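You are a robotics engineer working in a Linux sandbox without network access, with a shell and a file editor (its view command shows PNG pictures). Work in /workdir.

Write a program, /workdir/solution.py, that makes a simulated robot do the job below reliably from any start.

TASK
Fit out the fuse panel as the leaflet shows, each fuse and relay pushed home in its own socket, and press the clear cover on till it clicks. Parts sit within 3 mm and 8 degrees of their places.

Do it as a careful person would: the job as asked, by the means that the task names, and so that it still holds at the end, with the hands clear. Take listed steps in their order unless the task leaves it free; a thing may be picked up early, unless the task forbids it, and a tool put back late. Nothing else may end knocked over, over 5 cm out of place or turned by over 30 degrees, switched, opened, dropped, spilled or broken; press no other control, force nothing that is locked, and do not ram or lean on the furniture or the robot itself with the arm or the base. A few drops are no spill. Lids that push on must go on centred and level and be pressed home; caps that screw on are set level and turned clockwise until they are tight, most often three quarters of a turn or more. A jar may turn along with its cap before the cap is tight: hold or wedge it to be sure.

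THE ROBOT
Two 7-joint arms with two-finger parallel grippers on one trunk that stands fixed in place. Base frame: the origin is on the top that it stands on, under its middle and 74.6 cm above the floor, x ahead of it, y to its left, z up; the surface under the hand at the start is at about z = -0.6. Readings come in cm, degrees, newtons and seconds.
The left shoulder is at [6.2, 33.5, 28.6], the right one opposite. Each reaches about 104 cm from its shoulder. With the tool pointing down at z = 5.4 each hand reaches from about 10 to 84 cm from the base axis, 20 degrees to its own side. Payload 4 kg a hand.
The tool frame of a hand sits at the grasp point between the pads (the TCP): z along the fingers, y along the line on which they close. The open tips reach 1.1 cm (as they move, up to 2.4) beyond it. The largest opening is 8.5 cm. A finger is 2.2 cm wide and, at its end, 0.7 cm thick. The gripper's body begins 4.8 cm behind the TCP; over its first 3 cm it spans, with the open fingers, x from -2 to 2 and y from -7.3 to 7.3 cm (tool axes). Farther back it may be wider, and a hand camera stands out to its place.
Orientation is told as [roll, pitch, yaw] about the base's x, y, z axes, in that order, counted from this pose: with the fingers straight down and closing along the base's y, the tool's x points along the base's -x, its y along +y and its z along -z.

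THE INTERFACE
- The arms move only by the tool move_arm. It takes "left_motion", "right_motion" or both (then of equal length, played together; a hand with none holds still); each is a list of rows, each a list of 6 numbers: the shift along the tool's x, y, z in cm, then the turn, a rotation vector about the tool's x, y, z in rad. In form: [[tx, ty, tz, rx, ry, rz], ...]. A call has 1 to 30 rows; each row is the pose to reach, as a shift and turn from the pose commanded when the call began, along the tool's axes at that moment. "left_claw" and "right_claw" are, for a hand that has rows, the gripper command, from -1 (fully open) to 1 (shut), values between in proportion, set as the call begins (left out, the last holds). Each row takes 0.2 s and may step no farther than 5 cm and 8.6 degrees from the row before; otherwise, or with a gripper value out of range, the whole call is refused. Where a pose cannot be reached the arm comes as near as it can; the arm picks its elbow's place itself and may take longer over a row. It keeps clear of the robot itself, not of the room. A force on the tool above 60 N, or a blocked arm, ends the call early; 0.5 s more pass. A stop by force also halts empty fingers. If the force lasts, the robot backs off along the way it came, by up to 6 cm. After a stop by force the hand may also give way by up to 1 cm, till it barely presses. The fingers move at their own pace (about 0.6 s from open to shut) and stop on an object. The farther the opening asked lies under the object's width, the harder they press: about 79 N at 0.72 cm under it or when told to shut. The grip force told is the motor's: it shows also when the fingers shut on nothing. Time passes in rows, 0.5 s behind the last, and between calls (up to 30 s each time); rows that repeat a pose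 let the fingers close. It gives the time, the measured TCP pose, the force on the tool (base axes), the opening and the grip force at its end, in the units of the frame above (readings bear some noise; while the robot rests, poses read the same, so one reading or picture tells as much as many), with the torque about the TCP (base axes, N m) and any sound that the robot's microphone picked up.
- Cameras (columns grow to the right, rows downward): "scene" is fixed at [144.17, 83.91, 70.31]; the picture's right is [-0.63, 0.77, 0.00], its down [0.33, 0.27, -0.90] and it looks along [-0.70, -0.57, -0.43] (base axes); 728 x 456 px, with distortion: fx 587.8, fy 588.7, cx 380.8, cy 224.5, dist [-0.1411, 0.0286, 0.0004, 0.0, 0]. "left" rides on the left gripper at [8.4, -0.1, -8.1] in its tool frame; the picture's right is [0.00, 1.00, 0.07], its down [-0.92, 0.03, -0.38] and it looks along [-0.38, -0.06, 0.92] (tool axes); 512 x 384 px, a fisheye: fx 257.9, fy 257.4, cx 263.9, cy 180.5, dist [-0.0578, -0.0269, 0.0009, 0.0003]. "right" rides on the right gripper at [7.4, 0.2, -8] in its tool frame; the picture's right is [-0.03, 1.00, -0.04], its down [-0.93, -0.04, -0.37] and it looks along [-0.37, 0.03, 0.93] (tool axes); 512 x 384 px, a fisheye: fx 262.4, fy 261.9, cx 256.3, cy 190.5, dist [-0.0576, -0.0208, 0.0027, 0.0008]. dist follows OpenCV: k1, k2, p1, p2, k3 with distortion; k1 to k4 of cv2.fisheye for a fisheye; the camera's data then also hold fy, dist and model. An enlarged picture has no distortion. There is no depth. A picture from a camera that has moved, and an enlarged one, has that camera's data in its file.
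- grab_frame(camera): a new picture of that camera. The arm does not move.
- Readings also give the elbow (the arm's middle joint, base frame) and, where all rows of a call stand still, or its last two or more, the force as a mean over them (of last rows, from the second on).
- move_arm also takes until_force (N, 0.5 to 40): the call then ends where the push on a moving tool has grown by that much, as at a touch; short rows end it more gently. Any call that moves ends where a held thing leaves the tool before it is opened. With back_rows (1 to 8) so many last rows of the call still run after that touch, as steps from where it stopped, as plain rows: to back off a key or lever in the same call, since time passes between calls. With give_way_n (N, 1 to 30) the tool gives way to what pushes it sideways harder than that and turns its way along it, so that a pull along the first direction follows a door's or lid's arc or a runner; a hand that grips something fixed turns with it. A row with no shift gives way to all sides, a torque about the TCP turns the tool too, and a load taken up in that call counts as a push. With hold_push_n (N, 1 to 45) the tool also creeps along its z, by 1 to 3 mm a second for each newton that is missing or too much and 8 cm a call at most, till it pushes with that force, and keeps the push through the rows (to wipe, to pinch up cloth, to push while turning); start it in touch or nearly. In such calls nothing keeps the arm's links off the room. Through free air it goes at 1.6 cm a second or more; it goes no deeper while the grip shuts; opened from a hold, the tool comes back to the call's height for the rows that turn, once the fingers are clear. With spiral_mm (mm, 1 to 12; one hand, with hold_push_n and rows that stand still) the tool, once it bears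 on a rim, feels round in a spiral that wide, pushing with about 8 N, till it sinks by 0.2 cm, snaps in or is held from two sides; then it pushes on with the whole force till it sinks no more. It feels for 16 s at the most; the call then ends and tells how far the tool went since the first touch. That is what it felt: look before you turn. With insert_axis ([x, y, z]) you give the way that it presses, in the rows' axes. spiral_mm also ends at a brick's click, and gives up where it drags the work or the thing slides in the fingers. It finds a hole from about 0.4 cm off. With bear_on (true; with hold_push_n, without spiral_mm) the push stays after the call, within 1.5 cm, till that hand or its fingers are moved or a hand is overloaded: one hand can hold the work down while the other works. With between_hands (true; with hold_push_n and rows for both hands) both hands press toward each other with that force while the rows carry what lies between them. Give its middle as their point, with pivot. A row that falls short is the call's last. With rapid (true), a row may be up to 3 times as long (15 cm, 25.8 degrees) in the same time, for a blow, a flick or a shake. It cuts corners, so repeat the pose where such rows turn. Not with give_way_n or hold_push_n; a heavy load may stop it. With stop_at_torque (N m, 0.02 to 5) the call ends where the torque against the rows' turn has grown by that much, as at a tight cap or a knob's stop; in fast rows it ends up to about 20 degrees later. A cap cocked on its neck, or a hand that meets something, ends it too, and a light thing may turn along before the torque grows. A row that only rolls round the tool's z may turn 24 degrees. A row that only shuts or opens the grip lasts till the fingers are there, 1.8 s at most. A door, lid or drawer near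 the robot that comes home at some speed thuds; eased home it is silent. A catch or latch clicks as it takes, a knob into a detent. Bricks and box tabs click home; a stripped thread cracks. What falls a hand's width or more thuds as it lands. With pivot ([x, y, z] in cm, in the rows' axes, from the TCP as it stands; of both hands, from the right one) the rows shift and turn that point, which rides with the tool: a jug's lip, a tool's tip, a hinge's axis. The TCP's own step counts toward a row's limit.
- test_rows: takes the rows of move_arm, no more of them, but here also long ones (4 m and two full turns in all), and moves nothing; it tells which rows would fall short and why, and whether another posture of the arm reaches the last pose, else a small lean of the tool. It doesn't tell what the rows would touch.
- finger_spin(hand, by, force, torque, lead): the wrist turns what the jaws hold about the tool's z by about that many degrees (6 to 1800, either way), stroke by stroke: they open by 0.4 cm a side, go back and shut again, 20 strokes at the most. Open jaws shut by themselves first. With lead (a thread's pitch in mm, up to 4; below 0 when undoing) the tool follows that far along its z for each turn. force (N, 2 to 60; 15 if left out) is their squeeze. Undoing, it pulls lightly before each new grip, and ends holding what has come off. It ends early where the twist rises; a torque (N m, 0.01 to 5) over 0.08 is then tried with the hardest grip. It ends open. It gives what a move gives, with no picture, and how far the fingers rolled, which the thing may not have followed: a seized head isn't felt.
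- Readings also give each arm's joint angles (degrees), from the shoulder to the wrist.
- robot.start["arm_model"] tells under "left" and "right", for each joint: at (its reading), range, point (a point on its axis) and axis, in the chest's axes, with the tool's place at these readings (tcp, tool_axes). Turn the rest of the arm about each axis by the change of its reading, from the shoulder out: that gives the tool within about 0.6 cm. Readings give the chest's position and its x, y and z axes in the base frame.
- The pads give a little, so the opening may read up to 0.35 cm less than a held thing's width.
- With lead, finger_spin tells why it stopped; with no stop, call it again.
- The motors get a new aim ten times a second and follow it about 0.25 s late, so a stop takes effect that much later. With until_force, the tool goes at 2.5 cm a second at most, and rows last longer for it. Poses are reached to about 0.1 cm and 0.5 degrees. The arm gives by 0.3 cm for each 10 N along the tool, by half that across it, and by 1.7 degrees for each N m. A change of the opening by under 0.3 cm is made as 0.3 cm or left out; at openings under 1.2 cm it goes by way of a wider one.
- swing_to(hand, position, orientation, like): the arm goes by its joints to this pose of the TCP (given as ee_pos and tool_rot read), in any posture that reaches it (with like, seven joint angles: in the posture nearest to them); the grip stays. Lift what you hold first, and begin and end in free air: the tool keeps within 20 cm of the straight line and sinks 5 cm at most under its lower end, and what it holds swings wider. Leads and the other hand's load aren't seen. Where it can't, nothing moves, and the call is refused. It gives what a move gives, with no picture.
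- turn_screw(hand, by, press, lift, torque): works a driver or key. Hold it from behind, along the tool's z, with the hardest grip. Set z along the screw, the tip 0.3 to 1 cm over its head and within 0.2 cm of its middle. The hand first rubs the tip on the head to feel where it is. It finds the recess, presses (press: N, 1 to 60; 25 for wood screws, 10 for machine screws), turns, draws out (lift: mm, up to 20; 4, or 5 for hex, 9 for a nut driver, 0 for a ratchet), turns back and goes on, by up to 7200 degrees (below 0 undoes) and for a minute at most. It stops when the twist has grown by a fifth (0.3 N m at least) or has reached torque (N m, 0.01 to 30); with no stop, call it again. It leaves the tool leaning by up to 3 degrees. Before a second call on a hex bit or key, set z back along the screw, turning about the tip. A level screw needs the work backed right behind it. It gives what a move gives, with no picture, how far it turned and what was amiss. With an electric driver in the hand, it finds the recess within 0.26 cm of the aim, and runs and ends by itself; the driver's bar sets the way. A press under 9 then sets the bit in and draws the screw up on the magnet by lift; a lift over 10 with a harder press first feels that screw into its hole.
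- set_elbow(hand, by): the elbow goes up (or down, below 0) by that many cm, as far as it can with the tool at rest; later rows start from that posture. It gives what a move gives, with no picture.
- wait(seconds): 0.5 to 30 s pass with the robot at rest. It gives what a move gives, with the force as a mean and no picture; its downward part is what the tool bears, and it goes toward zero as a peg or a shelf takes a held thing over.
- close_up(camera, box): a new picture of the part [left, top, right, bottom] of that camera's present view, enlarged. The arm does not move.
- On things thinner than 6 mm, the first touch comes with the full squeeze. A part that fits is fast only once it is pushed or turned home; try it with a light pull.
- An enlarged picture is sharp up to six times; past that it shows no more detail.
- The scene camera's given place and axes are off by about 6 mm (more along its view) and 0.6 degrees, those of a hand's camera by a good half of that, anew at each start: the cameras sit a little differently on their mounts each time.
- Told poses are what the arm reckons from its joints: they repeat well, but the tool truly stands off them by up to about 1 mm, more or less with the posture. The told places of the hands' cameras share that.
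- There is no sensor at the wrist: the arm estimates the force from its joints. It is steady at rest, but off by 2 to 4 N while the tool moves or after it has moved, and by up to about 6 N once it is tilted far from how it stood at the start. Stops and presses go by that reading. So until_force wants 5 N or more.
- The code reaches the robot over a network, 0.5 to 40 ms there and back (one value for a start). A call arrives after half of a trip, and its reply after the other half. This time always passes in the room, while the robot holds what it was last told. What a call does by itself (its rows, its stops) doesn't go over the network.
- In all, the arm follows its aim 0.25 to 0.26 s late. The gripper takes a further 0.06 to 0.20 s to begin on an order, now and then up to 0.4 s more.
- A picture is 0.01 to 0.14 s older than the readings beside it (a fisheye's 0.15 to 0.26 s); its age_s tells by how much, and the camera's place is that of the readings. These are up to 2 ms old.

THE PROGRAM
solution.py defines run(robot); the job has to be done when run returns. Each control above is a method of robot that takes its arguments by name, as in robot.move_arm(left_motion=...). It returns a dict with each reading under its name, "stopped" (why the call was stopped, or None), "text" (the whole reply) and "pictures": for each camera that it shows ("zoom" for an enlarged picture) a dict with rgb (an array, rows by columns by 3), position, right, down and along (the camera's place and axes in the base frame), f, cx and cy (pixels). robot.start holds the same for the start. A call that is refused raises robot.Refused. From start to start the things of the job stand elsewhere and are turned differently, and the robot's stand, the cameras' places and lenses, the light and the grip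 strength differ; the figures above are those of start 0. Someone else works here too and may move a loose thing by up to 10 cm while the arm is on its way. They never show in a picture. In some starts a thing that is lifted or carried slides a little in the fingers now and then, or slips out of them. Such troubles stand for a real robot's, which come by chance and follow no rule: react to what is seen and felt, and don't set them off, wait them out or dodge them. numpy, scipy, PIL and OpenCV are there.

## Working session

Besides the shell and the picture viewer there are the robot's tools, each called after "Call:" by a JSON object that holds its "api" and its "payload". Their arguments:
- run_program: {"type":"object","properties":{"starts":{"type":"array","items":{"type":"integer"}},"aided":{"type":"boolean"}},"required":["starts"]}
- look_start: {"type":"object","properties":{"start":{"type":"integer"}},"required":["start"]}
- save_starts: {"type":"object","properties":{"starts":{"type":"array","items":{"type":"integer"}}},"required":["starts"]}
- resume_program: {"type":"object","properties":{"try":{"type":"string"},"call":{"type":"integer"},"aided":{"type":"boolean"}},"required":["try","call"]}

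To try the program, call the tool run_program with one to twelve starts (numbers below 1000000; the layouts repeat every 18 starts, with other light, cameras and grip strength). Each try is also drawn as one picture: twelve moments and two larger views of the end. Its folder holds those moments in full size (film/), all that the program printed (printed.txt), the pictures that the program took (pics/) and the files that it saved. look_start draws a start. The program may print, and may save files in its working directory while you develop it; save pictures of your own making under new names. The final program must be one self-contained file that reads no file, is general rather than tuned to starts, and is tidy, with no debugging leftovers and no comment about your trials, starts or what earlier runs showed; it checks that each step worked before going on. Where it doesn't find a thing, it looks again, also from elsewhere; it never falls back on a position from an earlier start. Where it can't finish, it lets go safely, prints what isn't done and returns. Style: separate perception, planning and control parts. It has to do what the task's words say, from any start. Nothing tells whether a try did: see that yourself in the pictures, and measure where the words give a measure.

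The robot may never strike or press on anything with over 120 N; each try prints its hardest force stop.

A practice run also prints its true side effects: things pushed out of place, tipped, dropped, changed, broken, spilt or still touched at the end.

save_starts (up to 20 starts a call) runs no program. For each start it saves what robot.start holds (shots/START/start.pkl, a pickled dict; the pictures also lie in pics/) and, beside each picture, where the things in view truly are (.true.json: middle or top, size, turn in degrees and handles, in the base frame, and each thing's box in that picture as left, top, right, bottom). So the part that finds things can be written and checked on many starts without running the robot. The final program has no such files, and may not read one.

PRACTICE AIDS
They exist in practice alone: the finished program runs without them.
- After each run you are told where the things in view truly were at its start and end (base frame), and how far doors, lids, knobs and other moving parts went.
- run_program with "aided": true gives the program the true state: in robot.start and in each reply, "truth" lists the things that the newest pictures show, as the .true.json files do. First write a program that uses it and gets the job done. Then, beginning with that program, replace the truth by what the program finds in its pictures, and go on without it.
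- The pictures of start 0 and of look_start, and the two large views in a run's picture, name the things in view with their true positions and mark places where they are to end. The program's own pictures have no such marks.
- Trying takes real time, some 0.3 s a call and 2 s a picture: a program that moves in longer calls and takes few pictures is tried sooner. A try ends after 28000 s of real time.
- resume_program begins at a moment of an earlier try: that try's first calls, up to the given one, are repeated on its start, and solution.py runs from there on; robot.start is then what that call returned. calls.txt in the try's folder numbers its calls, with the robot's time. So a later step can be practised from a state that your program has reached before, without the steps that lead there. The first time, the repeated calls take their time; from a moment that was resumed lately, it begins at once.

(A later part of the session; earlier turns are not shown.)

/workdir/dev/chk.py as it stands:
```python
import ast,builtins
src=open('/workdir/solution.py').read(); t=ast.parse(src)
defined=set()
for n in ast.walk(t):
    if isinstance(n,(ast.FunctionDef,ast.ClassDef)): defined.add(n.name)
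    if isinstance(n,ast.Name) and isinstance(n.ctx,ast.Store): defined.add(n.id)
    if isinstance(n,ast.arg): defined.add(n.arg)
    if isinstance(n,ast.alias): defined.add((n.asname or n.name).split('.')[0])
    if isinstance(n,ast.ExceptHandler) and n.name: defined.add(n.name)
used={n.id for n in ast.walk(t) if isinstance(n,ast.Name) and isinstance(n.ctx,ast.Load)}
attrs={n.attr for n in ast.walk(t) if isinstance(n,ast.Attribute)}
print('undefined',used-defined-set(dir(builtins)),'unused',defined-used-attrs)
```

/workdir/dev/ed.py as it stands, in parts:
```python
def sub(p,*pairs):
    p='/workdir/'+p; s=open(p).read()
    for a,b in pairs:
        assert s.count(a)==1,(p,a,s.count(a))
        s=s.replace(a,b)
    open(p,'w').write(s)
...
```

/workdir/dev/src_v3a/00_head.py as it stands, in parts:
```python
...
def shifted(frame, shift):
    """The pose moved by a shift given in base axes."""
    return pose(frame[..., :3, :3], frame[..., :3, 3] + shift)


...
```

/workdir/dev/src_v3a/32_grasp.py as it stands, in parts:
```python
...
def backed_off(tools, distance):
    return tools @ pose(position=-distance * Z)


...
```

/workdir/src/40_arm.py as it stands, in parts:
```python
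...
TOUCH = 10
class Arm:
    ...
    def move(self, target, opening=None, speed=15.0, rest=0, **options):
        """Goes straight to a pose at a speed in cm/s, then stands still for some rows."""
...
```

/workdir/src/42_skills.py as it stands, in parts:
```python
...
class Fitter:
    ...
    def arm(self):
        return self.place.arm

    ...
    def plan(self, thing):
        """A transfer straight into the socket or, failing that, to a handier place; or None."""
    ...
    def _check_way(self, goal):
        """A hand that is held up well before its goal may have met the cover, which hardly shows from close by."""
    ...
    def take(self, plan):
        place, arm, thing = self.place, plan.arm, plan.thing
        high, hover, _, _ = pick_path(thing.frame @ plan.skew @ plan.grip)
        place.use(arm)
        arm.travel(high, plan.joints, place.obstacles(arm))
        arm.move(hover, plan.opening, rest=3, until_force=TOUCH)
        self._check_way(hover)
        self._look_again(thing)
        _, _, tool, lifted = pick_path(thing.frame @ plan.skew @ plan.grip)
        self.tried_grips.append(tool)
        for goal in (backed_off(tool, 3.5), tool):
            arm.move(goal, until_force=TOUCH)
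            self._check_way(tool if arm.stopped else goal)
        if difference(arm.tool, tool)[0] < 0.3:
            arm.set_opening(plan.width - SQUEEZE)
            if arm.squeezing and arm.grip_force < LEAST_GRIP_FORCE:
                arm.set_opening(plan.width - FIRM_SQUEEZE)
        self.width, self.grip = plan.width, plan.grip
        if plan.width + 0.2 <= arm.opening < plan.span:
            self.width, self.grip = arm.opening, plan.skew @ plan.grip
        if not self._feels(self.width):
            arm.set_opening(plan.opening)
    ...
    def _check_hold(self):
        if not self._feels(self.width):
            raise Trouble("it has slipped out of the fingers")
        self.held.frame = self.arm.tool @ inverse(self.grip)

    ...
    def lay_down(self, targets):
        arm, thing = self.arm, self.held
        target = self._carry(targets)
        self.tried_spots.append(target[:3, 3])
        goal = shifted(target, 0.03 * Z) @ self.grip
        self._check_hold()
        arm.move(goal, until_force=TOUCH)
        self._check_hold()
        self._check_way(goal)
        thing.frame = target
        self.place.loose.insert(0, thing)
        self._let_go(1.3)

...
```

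```bash
cd /workdir && cat > dev/e.py <<'P'
from ed import *
sub('src/42_skills.py',
("""        self._check_way(hover)
""",""),
("""        for goal in (backed_off(tool, 3.5), tool):
            arm.move(goal, until_force=TOUCH)
            self._check_way(tool if arm.stopped else goal)
""","""        arm.move(backed_off(tool, 3.5), plan.opening, until_force=TOUCH)
        if not arm.stopped:
            arm.move(tool, until_force=TOUCH)
        self._check_way(tool)
"""),
("""        goal = shifted(target, 0.03 * Z) @ self.grip
        self._check_hold()
""","""        goal = shifted(target, 0.03 * Z) @ self.grip
"""))
P
(cd dev && python e.py) && sed -n 72,165p src/42_skills.py && dev/build.sh rec.py dbg.py && python dev/chk.py
```

```text
        elif thing.kind == "cover":
            quality, frame = best_fit(views, thing, [before], (0.1, 0.1, 0.004, 0.1, 0.1, 1), solids)
        else:
            quality, frame = fit_lying(views, thing, thing.centre, place.panel.bench, solids)
        if quality < min(0.45, 0.65 * thing.quality):
            thing.quality = 0.0
            raise Trouble("it does not look as expected")
        thing.frame = min(both_ways_round(frame), key=lambda way: difference(way, before)[1])
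        distance, degrees = difference(thing.frame, before)
        if distance > 0.5 or degrees > 7:
            raise Trouble("it lies a little differently")

    def _check_way(self, goal):
        """A hand that is held up well before its goal may have met the cover, which hardly shows from close by."""
        if difference(self.arm.tool, goal)[0] > 1.5:
            self.arm.rise()
            for cover in [thing for thing in self.place.loose if thing.kind == "cover" and self.place.lies_squarely(thing)]:
                cover.quality = 0.0
                self._locate("cover")
            raise Trouble("something is in the hand's way")

    def take(self, plan):
        place, arm, thing = self.place, plan.arm, plan.thing
        high, hover, _, _ = pick_path(thing.frame @ plan.skew @ plan.grip)
        place.use(arm)
        arm.travel(high, plan.joints, place.obstacles(arm))
        arm.move(hover, plan.opening, rest=3, until_force=TOUCH)
        self._look_again(thing)
        _, _, tool, lifted = pick_path(thing.frame @ plan.skew @ plan.grip)
        self.tried_grips.append(tool)
        arm.move(backed_off(tool, 3.5), plan.opening, until_force=TOUCH)
        if not arm.stopped:
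            arm.move(tool, until_force=TOUCH)
        self._check_way(tool)
        if difference(arm.tool, tool)[0] < 0.3:
            arm.set_opening(plan.width - SQUEEZE)
            if arm.squeezing and arm.grip_force < LEAST_GRIP_FORCE:
                arm.set_opening(plan.width - FIRM_SQUEEZE)
        self.width, self.grip = plan.width, plan.grip
        if plan.width + 0.2 <= arm.opening < plan.span:
            self.width, self.grip = arm.opening, plan.skew @ plan.grip
        if not self._feels(self.width):
            arm.set_opening(plan.opening)
            arm.move(backed_off(arm.aim, 3.5), speed=8)
            thing.quality = 0.0
            raise Trouble("the fingers did not close on it")
        place.loose.remove(thing)
        self.held = thing
        self.grip = self.grip @ pose(position=(inverse(tool) @ arm.tool)[:3, 3] * [1, 0, 1])
        arm.load_balls = as_balls(transform(inverse(self.grip), np.vstack([box.surface(3.0) for box in thing.boxes(np.eye(4))])), 0.5)
        arm.move(lifted, speed=10, rest=2)
        self._check_grip()

    def _feels(self, width):
        """Whether the fingers press on something of this width."""
        return self.arm.squeezing and -0.4 < self.arm.opening - width < 0.2

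    def _check_hold(self):
        if not self._feels(self.width):
            raise Trouble("it has slipped out of the fingers")
        self.held.frame = self.arm.tool @ inverse(self.grip)

    def _check_grip(self):
        """Sees how the thing sits in the fingers; tells by how much it has shifted."""
        self._check_hold()
        thing, before = self.held, self.held.frame
        share, frame = fit_in_hand(self._views_of(thing), thing, self.arm.tool, self.grip)
        if share < 0.3:
            raise Trouble("it cannot be made out in the fingers")
        thing.frame, self.grip = frame, inverse(frame) @ self.arm.tool
        return norm(transform(frame, thing.skin()) - transform(before, thing.skin())).max()

    def _carry(self, targets):
        """Brings the held thing over one of the target poses, and returns that."""
        arm, boxes = self.arm, self.place.obstacles(self.arm)
        for target, joints in itertools.islice(plan_placings(arm, self.grip, self.width, targets, boxes), 3):
            try:
                arm.travel(place_path(target @ self.grip)[0], joints, boxes)
                return target
            except Trouble as trouble:
                self.held.frame = arm.tool @ inverse(self.grip)
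                self._check_hold()
                print(f"Trying another way: {trouble}")
                arm.rise()
        raise Trouble("it cannot be brought there as it is held")

    def _let_go(self, gap):
        self.held, self.arm.load_balls = None, HAND_BALLS[:0]
        self.arm.set_opening(self.width + gap)
        self.arm.rise()

    def lay_down(self, targets):
        arm, thing = self.arm, self.held
        target = self._carry(targets)
2490 solution.py
undefined set() unused {'zlib', '_', '__getattr__'}
```

Call:
{"api": "run_program", "payload": {"starts": [100,426,427,428], "aided": true}}

```text
start 100: the program ran to its end; ended at 2003 s after 1205 calls; force stops 0; side effects: none; picture: runs/040_start100/film.png
truly, at the start (base frame, cm): fifty amp blade fuse middle [62.6, 64.2, -0.5], turned -85.0 degrees; twenty amp blade fuse middle [82.1, 53.8, -0.5], turned -127.0 degrees; thirty amp blade fuse middle [58.8, 16.7, -0.5], turned 157.0 degrees; sixty amp blade fuse middle [55.7, 47.4, -0.5], turned -93.0 degrees; forty amp blade fuse middle [79.9, 62.1, -0.5], turned 36.0 degrees; twenty amp blade fuse middle [67.9, 40.7, -0.5], turned 46.0 degrees; thirty amp blade fuse middle [91.9, 27.1, -0.5], turned -170.0 degrees; forty amp blade fuse middle [88.5, 33.1, -0.5], turned -74.0 degrees; twenty amp blade fuse middle [83.4, 27.1, -0.5], turned -175.0 degrees; fifty amp blade fuse middle [59.4, 52.2, -0.5], turned -22.0 degrees; thirty amp blade fuse middle [70.1, 21.1, -0.5], turned 123.0 degrees; sixty amp blade fuse middle [37.0, 36.5, -0.5], turned -75.0 degrees; pump relay middle [14.7, 23.2, 0.2], turned 9.0 degrees; fan relay middle [42.8, 39.9, 0.2], turned 148.0 degrees; horn relay middle [64.6, 13.6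, 0.2], turned 47.0 degrees; fan relay middle [50.8, 21.2, 1.0], turned -142.0 degrees
truly, at the end (base frame, cm): fifty amp blade fuse middle [58.0, 33.0, 2.8], turned -138.0 degrees; twenty amp blade fuse middle [55.8, 31.1, 2.8], turned -138.0 degrees; thirty amp blade fuse middle [60.1, 35.0, 2.8], turned -138.0 degrees; sixty amp blade fuse middle [60.8, 29.9, 2.8], turned -138.0 degrees; forty amp blade fuse middle [62.9, 31.9, 2.8], turned -138.0 degrees; twenty amp blade fuse middle [56.5, 26.0, 2.8], turned -138.0 degrees; thirty amp blade fuse middle [58.6, 28.0, 2.8], turned -138.0 degrees; forty amp blade fuse middle [53.7, 29.1, 2.8], turned -138.0 degrees; twenty amp blade fuse middle [65.1, 33.8, 2.8], turned -138.0 degrees; fifty amp blade fuse middle [54.3, 24.1, 2.8], turned -138.0 degrees; thirty amp blade fuse middle [51.5, 27.2, 2.9], turned 42.0 degrees; sixty amp blade fuse middle [62.3, 36.9, 2.8], turned -138.0 degrees; pump relay middle [48.8, 31.0, 3.0], turned 42.0 degrees; fan relay middle [52.1, 34.0, 3.0], turned 42.0 degrees; horn relay middle [55.4, 37.0, 3.0], turned -138.0 degrees; fan relay middle [58.7, 40.0, 3.0], turned -138.0 degrees
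sim 2003 cpu 169 refused 5 pump: fingers did not close on it x1; 40 A: something is in its way x1; 50 A: has slipped out of fingers x1; All relays and fuses are home, and x1

start 426: the program ran to its end; ended at 1501 s after 1006 calls; force stops 0; side effects: none; picture: runs/040_start426/film.png
truly, at the start (base frame, cm): fifty amp blade fuse middle [50.7, -21.8, -0.6], turned -142.0 degrees; twenty amp blade fuse middle [17.8, 7.8, -0.6], turned 15.0 degrees; thirty amp blade fuse middle [40.9, -12.5, -0.6], turned 40.0 degrees; sixty amp blade fuse middle [25.9, -24.8, -0.6], turned 177.0 degrees; forty amp blade fuse middle [9.2, -10.9, -0.6], turned -130.0 degrees; twenty amp blade fuse middle [44.6, 21.8, -0.6], turned -80.0 degrees; thirty amp blade fuse middle [45.6, 4.2, -0.6], turned 166.0 degrees; forty amp blade fuse middle [15.8, -10.6, -0.6], turned 82.0 degrees; twenty amp blade fuse middle [41.6, -1.4, -0.6], turned -110.0 degrees; fifty amp blade fuse middle [39.9, -23.8, -0.6], turned 7.0 degrees; thirty amp blade fuse middle [34.1, -2.4, -0.6], turned -106.0 degrees; sixty amp blade fuse middle [34.2, -22.8, -0.6], turned -87.0 degrees; pump relay middle [55.5, 46.5, 0.1], turned -161.0 degrees; fan relay middle [43.6, 51.7, 0.1], turned 11.0 degrees; horn relay middle [18.0, 19.8, 0.1], turned 13.0 degrees; fan relay middle [23.2, 50.1, 0.1], turned 91.0 degrees
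truly, at the end (base frame, cm): fifty amp blade fuse middle [30.6, 11.6, 2.6], turned -93.0 degrees; twenty amp blade fuse middle [26.3, 6.2, 2.6], turned -93.0 degrees; thirty amp blade fuse middle [31.1, 20.0, 2.6], turned -93.0 degrees; sixty amp blade fuse middle [26.6, 11.8, 2.6], turned -93.0 degrees; forty amp blade fuse middle [26.4, 9.0, 2.6], turned -93.0 degrees; twenty amp blade fuse middle [30.8, 14.4, 2.6], turned -93.0 degrees; thirty amp blade fuse middle [30.4, 8.8, 2.6], turned -93.0 degrees; forty amp blade fuse middle [30.9, 17.2, 2.6], turned -93.0 degrees; twenty amp blade fuse middle [26.9, 17.4, 2.6], turned -93.0 degrees; fifty amp blade fuse middle [27.1, 20.2, 2.6], turned -93.0 degrees; thirty amp blade fuse middle [26.7, 14.6, 2.6], turned -93.0 degrees; sixty amp blade fuse middle [30.3, 6.0, 2.6], turned -93.0 degrees; pump relay middle [35.5, 19.2, 2.8], turned -93.0 degrees; fan relay middle [34.8, 6.3, 2.8], turned 87.0 degrees; horn relay middle [35.0, 10.6, 2.8], turned -93.0 degrees; fan relay middle [35.3, 14.9, 2.8], turned -93.0 degrees
sim 1501 cpu 116 refused 3 fan: fingers did not close on it x1; All relays and fuses are home, and x1

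start 427: the program ran to its end; ended at 1413 s after 857 calls; force stops 0; side effects: none; picture: runs/040_start427/film.png
truly, at the start (base frame, cm): fifty amp blade fuse middle [59.8, 45.2, -0.4], turned -115.0 degrees; twenty amp blade fuse middle [71.0, 36.8, -0.4], turned -84.0 degrees; thirty amp blade fuse middle [70.4, 68.6, -0.4], turned 119.0 degrees; sixty amp blade fuse middle [78.4, 47.2, -0.4], turned 102.0 degrees; forty amp blade fuse middle [57.9, 61.4, -0.4], turned 91.0 degrees; twenty amp blade fuse middle [60.7, 24.5, -0.4], turned 36.0 degrees; thirty amp blade fuse middle [38.0, 40.6, -0.4], turned -93.0 degrees; forty amp blade fuse middle [60.9, 66.9, -0.4], turned 104.0 degrees; twenty amp blade fuse middle [81.0, 42.6, -0.4], turned 45.0 degrees; fifty amp blade fuse middle [54.2, 53.6, -0.4], turned -100.0 degrees; thirty amp blade fuse middle [74.0, 43.6, -0.4], turned 128.0 degrees; sixty amp blade fuse middle [46.0, 50.4, -0.4], turned -13.0 degrees; pump relay middle [32.5, 35.3, 0.3], turned 46.0 degrees; fan relay middle [37.7, 26.3, 0.3], turned 117.0 degrees; horn relay middle [23.8, 10.0, 0.3], turned 36.0 degrees; fan relay middle [14.6, 13.8, 0.3], turned -119.0 degrees
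truly, at the end (base frame, cm): fifty amp blade fuse middle [51.7, 36.2, 2.8], turned 47.0 degrees; twenty amp blade fuse middle [49.7, 34.1, 2.8], turned 47.0 degrees; thirty amp blade fuse middle [53.6, 38.3, 2.8], turned 47.0 degrees; sixty amp blade fuse middle [54.7, 33.4, 2.9], turned 47.0 degrees; forty amp blade fuse middle [56.6, 35.5, 2.8], turned -133.0 degrees; twenty amp blade fuse middle [50.8, 29.3, 2.8], turned -133.0 degrees; thirty amp blade fuse middle [52.7, 31.3, 2.8], turned 47.0 degrees; forty amp blade fuse middle [47.8, 32.0, 2.8], turned 47.0 degrees; twenty amp blade fuse middle [58.5, 37.6, 2.8], turned -133.0 degrees; fifty amp blade fuse middle [48.9, 27.2, 2.8], turned 47.0 degrees; thirty amp blade fuse middle [45.9, 29.9, 2.8], turned 47.0 degrees; sixty amp blade fuse middle [55.5, 40.4, 2.8], turned 47.0 degrees; pump relay middle [42.9, 33.5, 3.0], turned 47.0 degrees; fan relay middle [45.9, 36.6, 3.0], turned 47.0 degrees; horn relay middle [48.8, 39.8, 3.0], turned 47.0 degrees; fan relay middle [51.8, 43.0, 3.0], turned 47.0 degrees
sim 1414 cpu 130 refused 2 pump: fingers did not close on it x1; horn: does not look as expected x1; All relays and fuses are home, and x1

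start 428: the program ran to its end; ended at 1506 s after 989 calls; force stops 0; side effects: none; picture: runs/040_start428/film.png
truly, at the start (base frame, cm): fifty amp blade fuse middle [14.5, -2.6, 0.3], turned 152.0 degrees; twenty amp blade fuse middle [51.3, 13.7, 0.3], turned 9.0 degrees; thirty amp blade fuse middle [18.6, 15.1, 0.3], turned -41.0 degrees; sixty amp blade fuse middle [39.1, 1.0, 0.3], turned -93.0 degrees; forty amp blade fuse middle [29.2, -15.4, 0.3], turned -11.0 degrees; twenty amp blade fuse middle [40.7, -4.5, 0.9], turned 175.0 degrees; thirty amp blade fuse middle [41.9, 16.8, 0.3], turned 79.0 degrees; forty amp blade fuse middle [28.9, -10.3, 0.3], turned -108.0 degrees; twenty amp blade fuse middle [38.1, 5.7, 0.3], turned -3.0 degrees; fifty amp blade fuse middle [14.2, 6.5, 0.3], turned 117.0 degrees; thirty amp blade fuse middle [39.6, 10.9, 0.3], turned 73.0 degrees; sixty amp blade fuse middle [20.2, 0.6, 0.3], turned 9.0 degrees; pump relay middle [38.3, -12.0, 1.0], turned -10.0 degrees; fan relay middle [70.5, -8.2, 1.0], turned 163.0 degrees; horn relay middle [86.9, -29.0, 1.0], turned -95.0 degrees; fan relay middle [80.0, -23.5, 1.0], turned -164.0 degrees
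truly, at the end (base frame, cm): fifty amp blade fuse middle [51.3, -0.5, 3.4], turned 175.0 degrees; twenty amp blade fuse middle [57.2, 3.0, 3.4], turned 175.0 degrees; thirty amp blade fuse middle [54.4, 3.2, 3.4], turned 175.0 degrees; sixty amp blade fuse middle [45.7, -0.1, 3.4], turned 175.0 degrees; forty amp blade fuse middle [56.8, -1.0, 3.4], turned 175.0 degrees; twenty amp blade fuse middle [46.0, 3.9, 3.5], turned 175.0 degrees; thirty amp blade fuse middle [59.6, -1.2, 3.4], turned 175.0 degrees; forty amp blade fuse middle [48.8, 3.7, 3.5], turned 175.0 degrees; twenty amp blade fuse middle [54.1, -0.8, 3.4], turned 175.0 degrees; fifty amp blade fuse middle [59.9, 2.8, 3.4], turned 175.0 degrees; thirty amp blade fuse middle [48.5, -0.3, 3.4], turned 175.0 degrees; sixty amp blade fuse middle [51.6, 3.4, 3.4], turned 175.0 degrees; pump relay middle [58.7, -5.6, 3.6], turned 175.0 degrees; fan relay middle [45.9, -4.6, 3.7], turned 175.0 degrees; horn relay middle [50.2, -4.9, 3.6], turned 175.0 degrees; fan relay middle [54.4, -5.3, 3.6], turned 175.0 degrees
sim 1506 cpu 112 refused 6 20 A: does not look as expected x1; All relays and fuses are home, and x1
```

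```bash
cd /workdir && for s in 100 426 427; do echo == $s; grep -n -B9 -A7 "did not close" runs/040_start$s/log.txt | cut -c1-175; done; grep -n -B8 -A3 "in its way" runs/040_start100/log.txt | cut -c1-200
```

```text
== 100
70-129 t=241.6 swing_to left {'position': [35.99, 28.59, 13.78], 'like': [-18.53, 33.63, -25.69, 106.07, 2.39, 66.41, 100.05]} -> [35.95, 28.57, 13.82] [20.8, 16.1, 75.3] F[0.
71-130 t=244.4 swing_to left {'position': [19.5, 24.09, 11.48], 'like': [-21.89, 46.82, -43.06, 120.68, 8.68, 63.78, 141.26]} -> [19.53, 24.08, 11.52] [0.0, 45.4, 9.8] F[0.3, 
72-131 t=247.1 move_arm left {'until_force': 10, 'left_claw': 0.05} -> [19.48, 24.11, 7.44] [0.0, 45.5, 9.9] F[-0.7, -1.6, 0.7] op 4.09 0.1 q[-21, 52, -42, 123, 12, 57, 139] [
73-## look pump q0.73 dtip[ 0.02 -0.01 -0.09] rot[ 0.2 -0.2  0. ] vs pump d[-0.03  0.01  0.12] tilt 90/90
74-133 t=249.1 move_arm left {'until_force': 10, 'left_claw': 0.05} -> [17.07, 23.69, 5.01] [0.1, 45.6, 10.0] F[-0.1, -2.3, -0.2] op 4.09 0.0 q[-19, 55, -40, 127, 15, 50, 137]
75-134 t=251.1 move_arm left {'until_force': 10} -> [14.61, 23.22, 2.57] [0.1, 45.5, 9.9] F[0.7, -1.6, 1.0] op 4.09 0.1 q[-16, 59, -37, 131, 17, 42, 134] []
76-135 t=252.0 move_arm left {'left_claw': 0.43} -> [14.63, 23.2, 2.55] [0.1, 45.2, 9.9] F[-0.4, -2.0, 0.7] op 2.36 0.0 q[-16, 58, -37, 132, 17, 42, 134] []
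77-136 t=253.1 move_arm left {'left_claw': 0.05} -> [14.61, 23.27, 2.57] [0.1, 45.2, 9.9] F[-0.5, -1.9, 0.0] op 4.09 0.1 q[-16, 58, -37, 132, 18, 42, 134] []
78-137 t=254.2 move_arm left {} -> [17.11, 23.68, 5.07] [0.1, 45.2, 10.0] F[-0.7, -1.5, -0.8] op 4.09 0.1 q[-18, 54, -40, 128, 14, 50, 137] []
79:## PRINT pump: the fingers did not close on it
80-138 t=255.8 move_arm left {} -> [17.13, 23.71, 14.04] [0.0, 45.0, 9.9] F[-0.8, -1.7, -0.8] op 4.09 0.1 q[-25, 42, -50, 126, 6, 64, 139] []
81-139 t=260.8 swing_to left {'position': [12.96, 13.68, 13.18], 'like': [71.77, 32.18, -28.09, 121.13, 26.4, 69.05, 96.84]} -> [12.97, 13.67, 13.14] [36.2, 4.8, -34.1] F[0.9,
82-142 t=264.1 swing_to left {'position': [21.78, 18.28, 13.61], 'like': [47.51, 31.73, -0.0, 113.73, 3.61, 70.86, 87.08]} -> [21.84, 18.29, 13.58] [36.4, -3.7, 42.3] F[-1.0, 
83-145 t=276.6 swing_to left {'position': [25.29, 25.92, 11.61], 'like': [-3.59, 32.33, 0.0, 121.7, -17.23, 62.5, -121.07]} -> [25.28, 25.9, 11.6] [-37.0, 11.6, -45.9] F[0.7, 
84-## inspect pump q0.11 3 [17.3 25.6  0.2] vs pump d[-0.03  3.48 -0.13] tilt 90/90 -0.03
85-148 t=283.7 swing_to left {'position': [27.96, 31.09, 28.55], 'like': [39.86, 13.57, 58.94, 108.42, -14.83, 92.59, -156.21]} -> [27.98, 31.06, 28.56] [-13.7, 24.4, -2.4] F[
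86-152 t=294.7 swing_to left {'position': [9.54, 20.51, 32.1], 'like': [118.86, -23.22, 15.79, 121.13, 11.8, 88.85, 27.84]} -> [9.52, 20.49, 32.05] [-1.0, -9.6, 46.8] F[1.2, -
== 426
162-## plan fan [43.1 51.6  0.1] left relocate y tilt 0 skew 0 cost 6
163-196 t=370.3 swing_to left {'position': [43.09, 51.6, 13.8], 'like': [-60.58, 37.11, -51.24, 105.97, -144.63, -54.37, -18.09]} -> [43.06, 51.63, 13.79] [-0.3, 0.0, 11.4] F[
164-197 t=373.0 move_arm left {'until_force': 10, 'left_claw': 0.08} -> [43.08, 51.63, 9.83] [-0.2, 0.0, 11.4] F[1.6, 1.9, -2.2] op 3.89 0.1 q[-59, 40, -48, 108, -141, -49, -2
165-## look fan q0.69 dtip[-0.   -0.   -0.05] rot[-0.  0.  0.] vs fan d[0.01 0.01 0.06] tilt 90/90
166-199 t=375.0 move_arm left {'until_force': 10, 'left_claw': 0.08} -> [43.09, 51.59, 6.3] [-0.3, 0.0, 11.4] F[1.9, 3.1, 0.5] op 3.89 0.1 q[-56, 44, -44, 110, -137, -44, -24]
167-200 t=376.9 move_arm left {'until_force': 10} -> [43.09, 51.59, 2.74] [-0.3, 0.1, 11.4] F[0.7, 1.3, -0.7] op 3.89 0.0 q[-54, 47, -40, 111, -133, -40, -28] []
168-201 t=377.8 move_arm left {'left_claw': 0.45} -> [43.08, 51.6, 2.83] [-0.3, 0.1, 11.4] F[0.1, 1.0, -1.1] op 2.28 0.1 q[-54, 47, -40, 111, -133, -40, -28] []
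169-202 t=378.9 move_arm left {'left_claw': 0.08} -> [43.08, 51.6, 2.82] [-0.3, 0.1, 11.4] F[0.2, 1.0, -1.0] op 3.89 0.1 q[-54, 47, -40, 111, -133, -40, -28] []
170-203 t=380.0 move_arm left {} -> [43.12, 51.65, 6.35] [-0.3, 0.0, 11.4] F[0.0, 2.1, -3.6] op 3.89 0.0 q[-56, 44, -44, 110, -137, -44, -24] []
171:## PRINT fan: the fingers did not close on it
172-204 t=383.1 swing_to left {'position': [37.78, 57.93, 14.11], 'like': [-107.63, 51.22, -71.41, 117.45, -152.95, -34.32, -11.29]} -> [37.77, 57.98, 14.18] [-31.3, -12.4, 43
173-207 t=387.1 swing_to left {'position': [39.73, 50.26, 7.62], 'like': [-60.06, 43.44, -48.61, 110.47, -141.56, -50.91, -50.01]} -> [39.71, 50.23, 7.65] [-0.2, 6.0, 40.6] F[
174-208 t=389.9 swing_to left {'position': [47.06, 45.6, 14.72], 'like': [-12.72, 35.59, -25.41, 103.64, -130.92, -67.02, -87.52]} -> [47.08, 45.57, 14.7] [26.2, -18.9, 43.5] 
175-211 t=403.3 swing_to left {'position': [43.24, 56.77, 15.54], 'like': [-69.93, 59.09, -60.53, 74.85, -155.23, -87.91, 141.81]} -> [43.25, 56.77, 15.51] [11.7, -26.8, -131.
176-## inspect fan q0.04 3 [45.2 49.2  0.3] vs fan d[ 7.3  -0.18 -6.75] tilt 90/90 0.0
177-214 t=410.2 swing_to left {'position': [38.13, 36.61, 28.67], 'like': [-45.31, 11.65, -73.91, 113.53, -139.97, -73.96, 91.95]} -> [38.11, 36.58, 28.68] [-13.9, 24.1, -139.
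178-218 t=413.8 swing_to left {'position': [43.74, 56.67, 32.22], 'like': [-72.75, 41.09, -74.59, 72.96, -149.75, -95.02, 94.65]} -> [43.74, 56.69, 32.22] [-1.2, -9.3, -89.6] 
== 427
50-## stock 17 [50.54 35.36  2.33] 47.2 0.948 -0.9 50 20 30 60 40 20 30 40 20 50 30 60 pump fan horn fan cover
51-## plan pump [32.2 34.9  0.2] left relocate y tilt 20 skew 0 cost 5
52-99 t=191.8 swing_to left {'position': [34.26, 37.13, 12.72], 'like': [-18.77, 25.16, 0.0, 116.16, -11.04, 56.95, -20.62]} -> [34.28, 37.13, 12.72] [-0.1, -20.2, -133.1] F[-
53-100 t=194.6 move_arm left {'until_force': 10, 'left_claw': 0.07} -> [34.23, 37.16, 8.73] [0.0, -20.2, -133.1] F[-1.7, 1.0, -0.3] op 3.96 0.1 q[-20, 31, -1, 119, -12, 49, -1
54-## look pump q0.61 dtip[-0.   -0.01  0.07] rot[-0.7  0.   0. ] vs pump d[ 0.06  0.02 -0.03] tilt 90/90
55-102 t=196.6 move_arm left {'until_force': 10, 'left_claw': 0.07} -> [33.37, 36.22, 5.45] [-0.1, -20.2, -134.1] F[-1.1, 0.8, 0.2] op 3.96 0.1 q[-19, 35, -2, 122, -12, 42, -1
56-103 t=198.6 move_arm left {'until_force': 10} -> [32.85, 35.64, 3.27] [-0.1, -20.2, -134.1] F[0.1, 0.9, 1.0] op 4.0 0.3 q[-19, 38, -2, 124, -13, 38, -18] ["stopped in row 2
57-104 t=199.3 move_arm left {'left_claw': 0.07} -> [32.84, 35.64, 3.27] [-0.1, -20.2, -134.1] F[-0.2, 0.7, 0.2] op 3.96 0.6 q[-19, 38, -3, 124, -13, 38, -17] []
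58-105 t=200.4 move_arm left {} -> [33.63, 36.46, 6.56] [0.0, -20.1, -134.0] F[-1.3, 0.9, -0.9] op 3.96 0.0 q[-19, 33, -2, 121, -12, 44, -18] []
59:## PRINT pump: the fingers did not close on it
60-106 t=208.3 swing_to left {'position': [31.64, 24.97, 12.43], 'like': [54.53, 25.32, -0.0, 133.08, 44.24, 49.18, 123.48]} -> [31.64, 24.94, 12.44] [35.9, 4.6, -34.2] F[1.0,
61-109 t=212.4 swing_to left {'position': [39.85, 35.32, 13.92], 'like': [5.7, 39.55, 0.0, 93.56, 11.05, 79.52, 82.95]} -> [39.81, 35.33, 13.89] [32.3, -11.7, 82.6] F[-0.9, 0.
62-## inspect pump q0.69 2 [29.1 35.5  0.2] vs pump d[ 0.06 -0.01  0.01] tilt 90/90 -0.38
63-## plan pump [29.1 35.5  0.2] left relocate z tilt 20 skew 0 cost 17
64-112 t=225.7 swing_to left {'position': [31.6, 33.79, 13.09], 'like': [11.41, 21.86, 0.0, 122.64, 13.71, 53.22, 23.53]} -> [31.6, 33.8, 13.13] [0.2, -20.2, 134.7] F[0.1, 0.6
65-113 t=228.4 move_arm left {'until_force': 10, 'left_claw': -0.11} -> [31.6, 33.82, 9.09] [0.2, -20.2, 134.7] F[-0.6, 0.6, -0.2] op 4.76 0.0 q[12, 27, 1, 125, 15, 46, 22] []
66-## look pump q0.59 dtip[-0.   -0.   -0.03] rot[-0.3  0.   0. ] vs pump d[ 0.06 -0.01  0.04] tilt 90/90
862-865 t=1427.5 move_arm left {} -> [51.95, 27.77, 5.99] [0.0, -40.0, 42.5] F[-4.1, -4.3, 7.2] op 2.79 19.2 q[56, 47, 36, 124, 72, 13, 35] []
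863-866 t=1428.3 move_arm left {} -> [51.95, 27.77, 5.95] [-0.3, -40.1, 42.8] F[-4.5, -4.7, 13.5] op 2.79 19.7 q[57, 47, 37, 124, 72, 13, 34] []
864-867 t=1429.1 move_arm left {} -> [52.0, 27.76, 5.88] [0.2, -40.1, 42.6] F[-4.9, -4.6, 19.0] op 2.79 19.4 q[56, 47, 36, 123, 71, 14, 36] []
865-868 t=1429.8 move_arm left {} -> [52.0, 27.76, 5.88] [0.2, -40.0, 42.5] F[-0.7, -4.0, 1.3] op 2.79 20.0 q[56, 47, 36, 123, 72, 14, 36] []
866-## press 0.29 19.0 False
867-869 t=1430.6 move_arm left {} -> [51.94, 27.79, 6.01] [0.5, -39.7, 42.1] F[-4.0, -6.6, -6.8] op 2.79 20.2 q[55, 46, 35, 123, 71, 15, 37] []
868-## pushin 40 A False [ 0.06  0.02 -0.31] 14 vs forty d[-0.09  0.02  0.05] tilt 0/3
869-871 t=1431.4 move_arm left {'until_force': 10} -> [52.33, 28.05, 7.24] [0.0, -40.4, 42.7] F[0.7, -2.7, -0.4] op 2.79 19.6 q[54, 44, 34, 123, 70, 16, 39] []
870:## PRINT 40 A: something is in its way
871-872 t=1433.0 move_arm left {} -> [52.37, 27.98, 16.3] [0.1, -40.3, 42.7] F[-0.5, -2.1, 0.4] op 2.79 20.1 q[48, 28, 23, 120, 56, 33, 61] []
872-874 t=1446.9 swing_to left {'position': [72.9, 28.29, 10.5], 'like': [32.99, 59.8, 17.41, 70.08, 44.25, 54.82, -112.01]} -> [72.86, 28.3, 10.47] [-0.2, 49.9, -120.1] F[-0.8, -2.2, 0.4] op 2.79 19.
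873-875 t=1451.0 move_arm left {'until_force': 10} -> [72.94, 28.26, 1.68] [-0.1, 50.1, -120.1] F[-1.1, -2.2, 2.4] op 2.79 20.1 q[34, 69, 21, 69, 42, 49, -118] []
```

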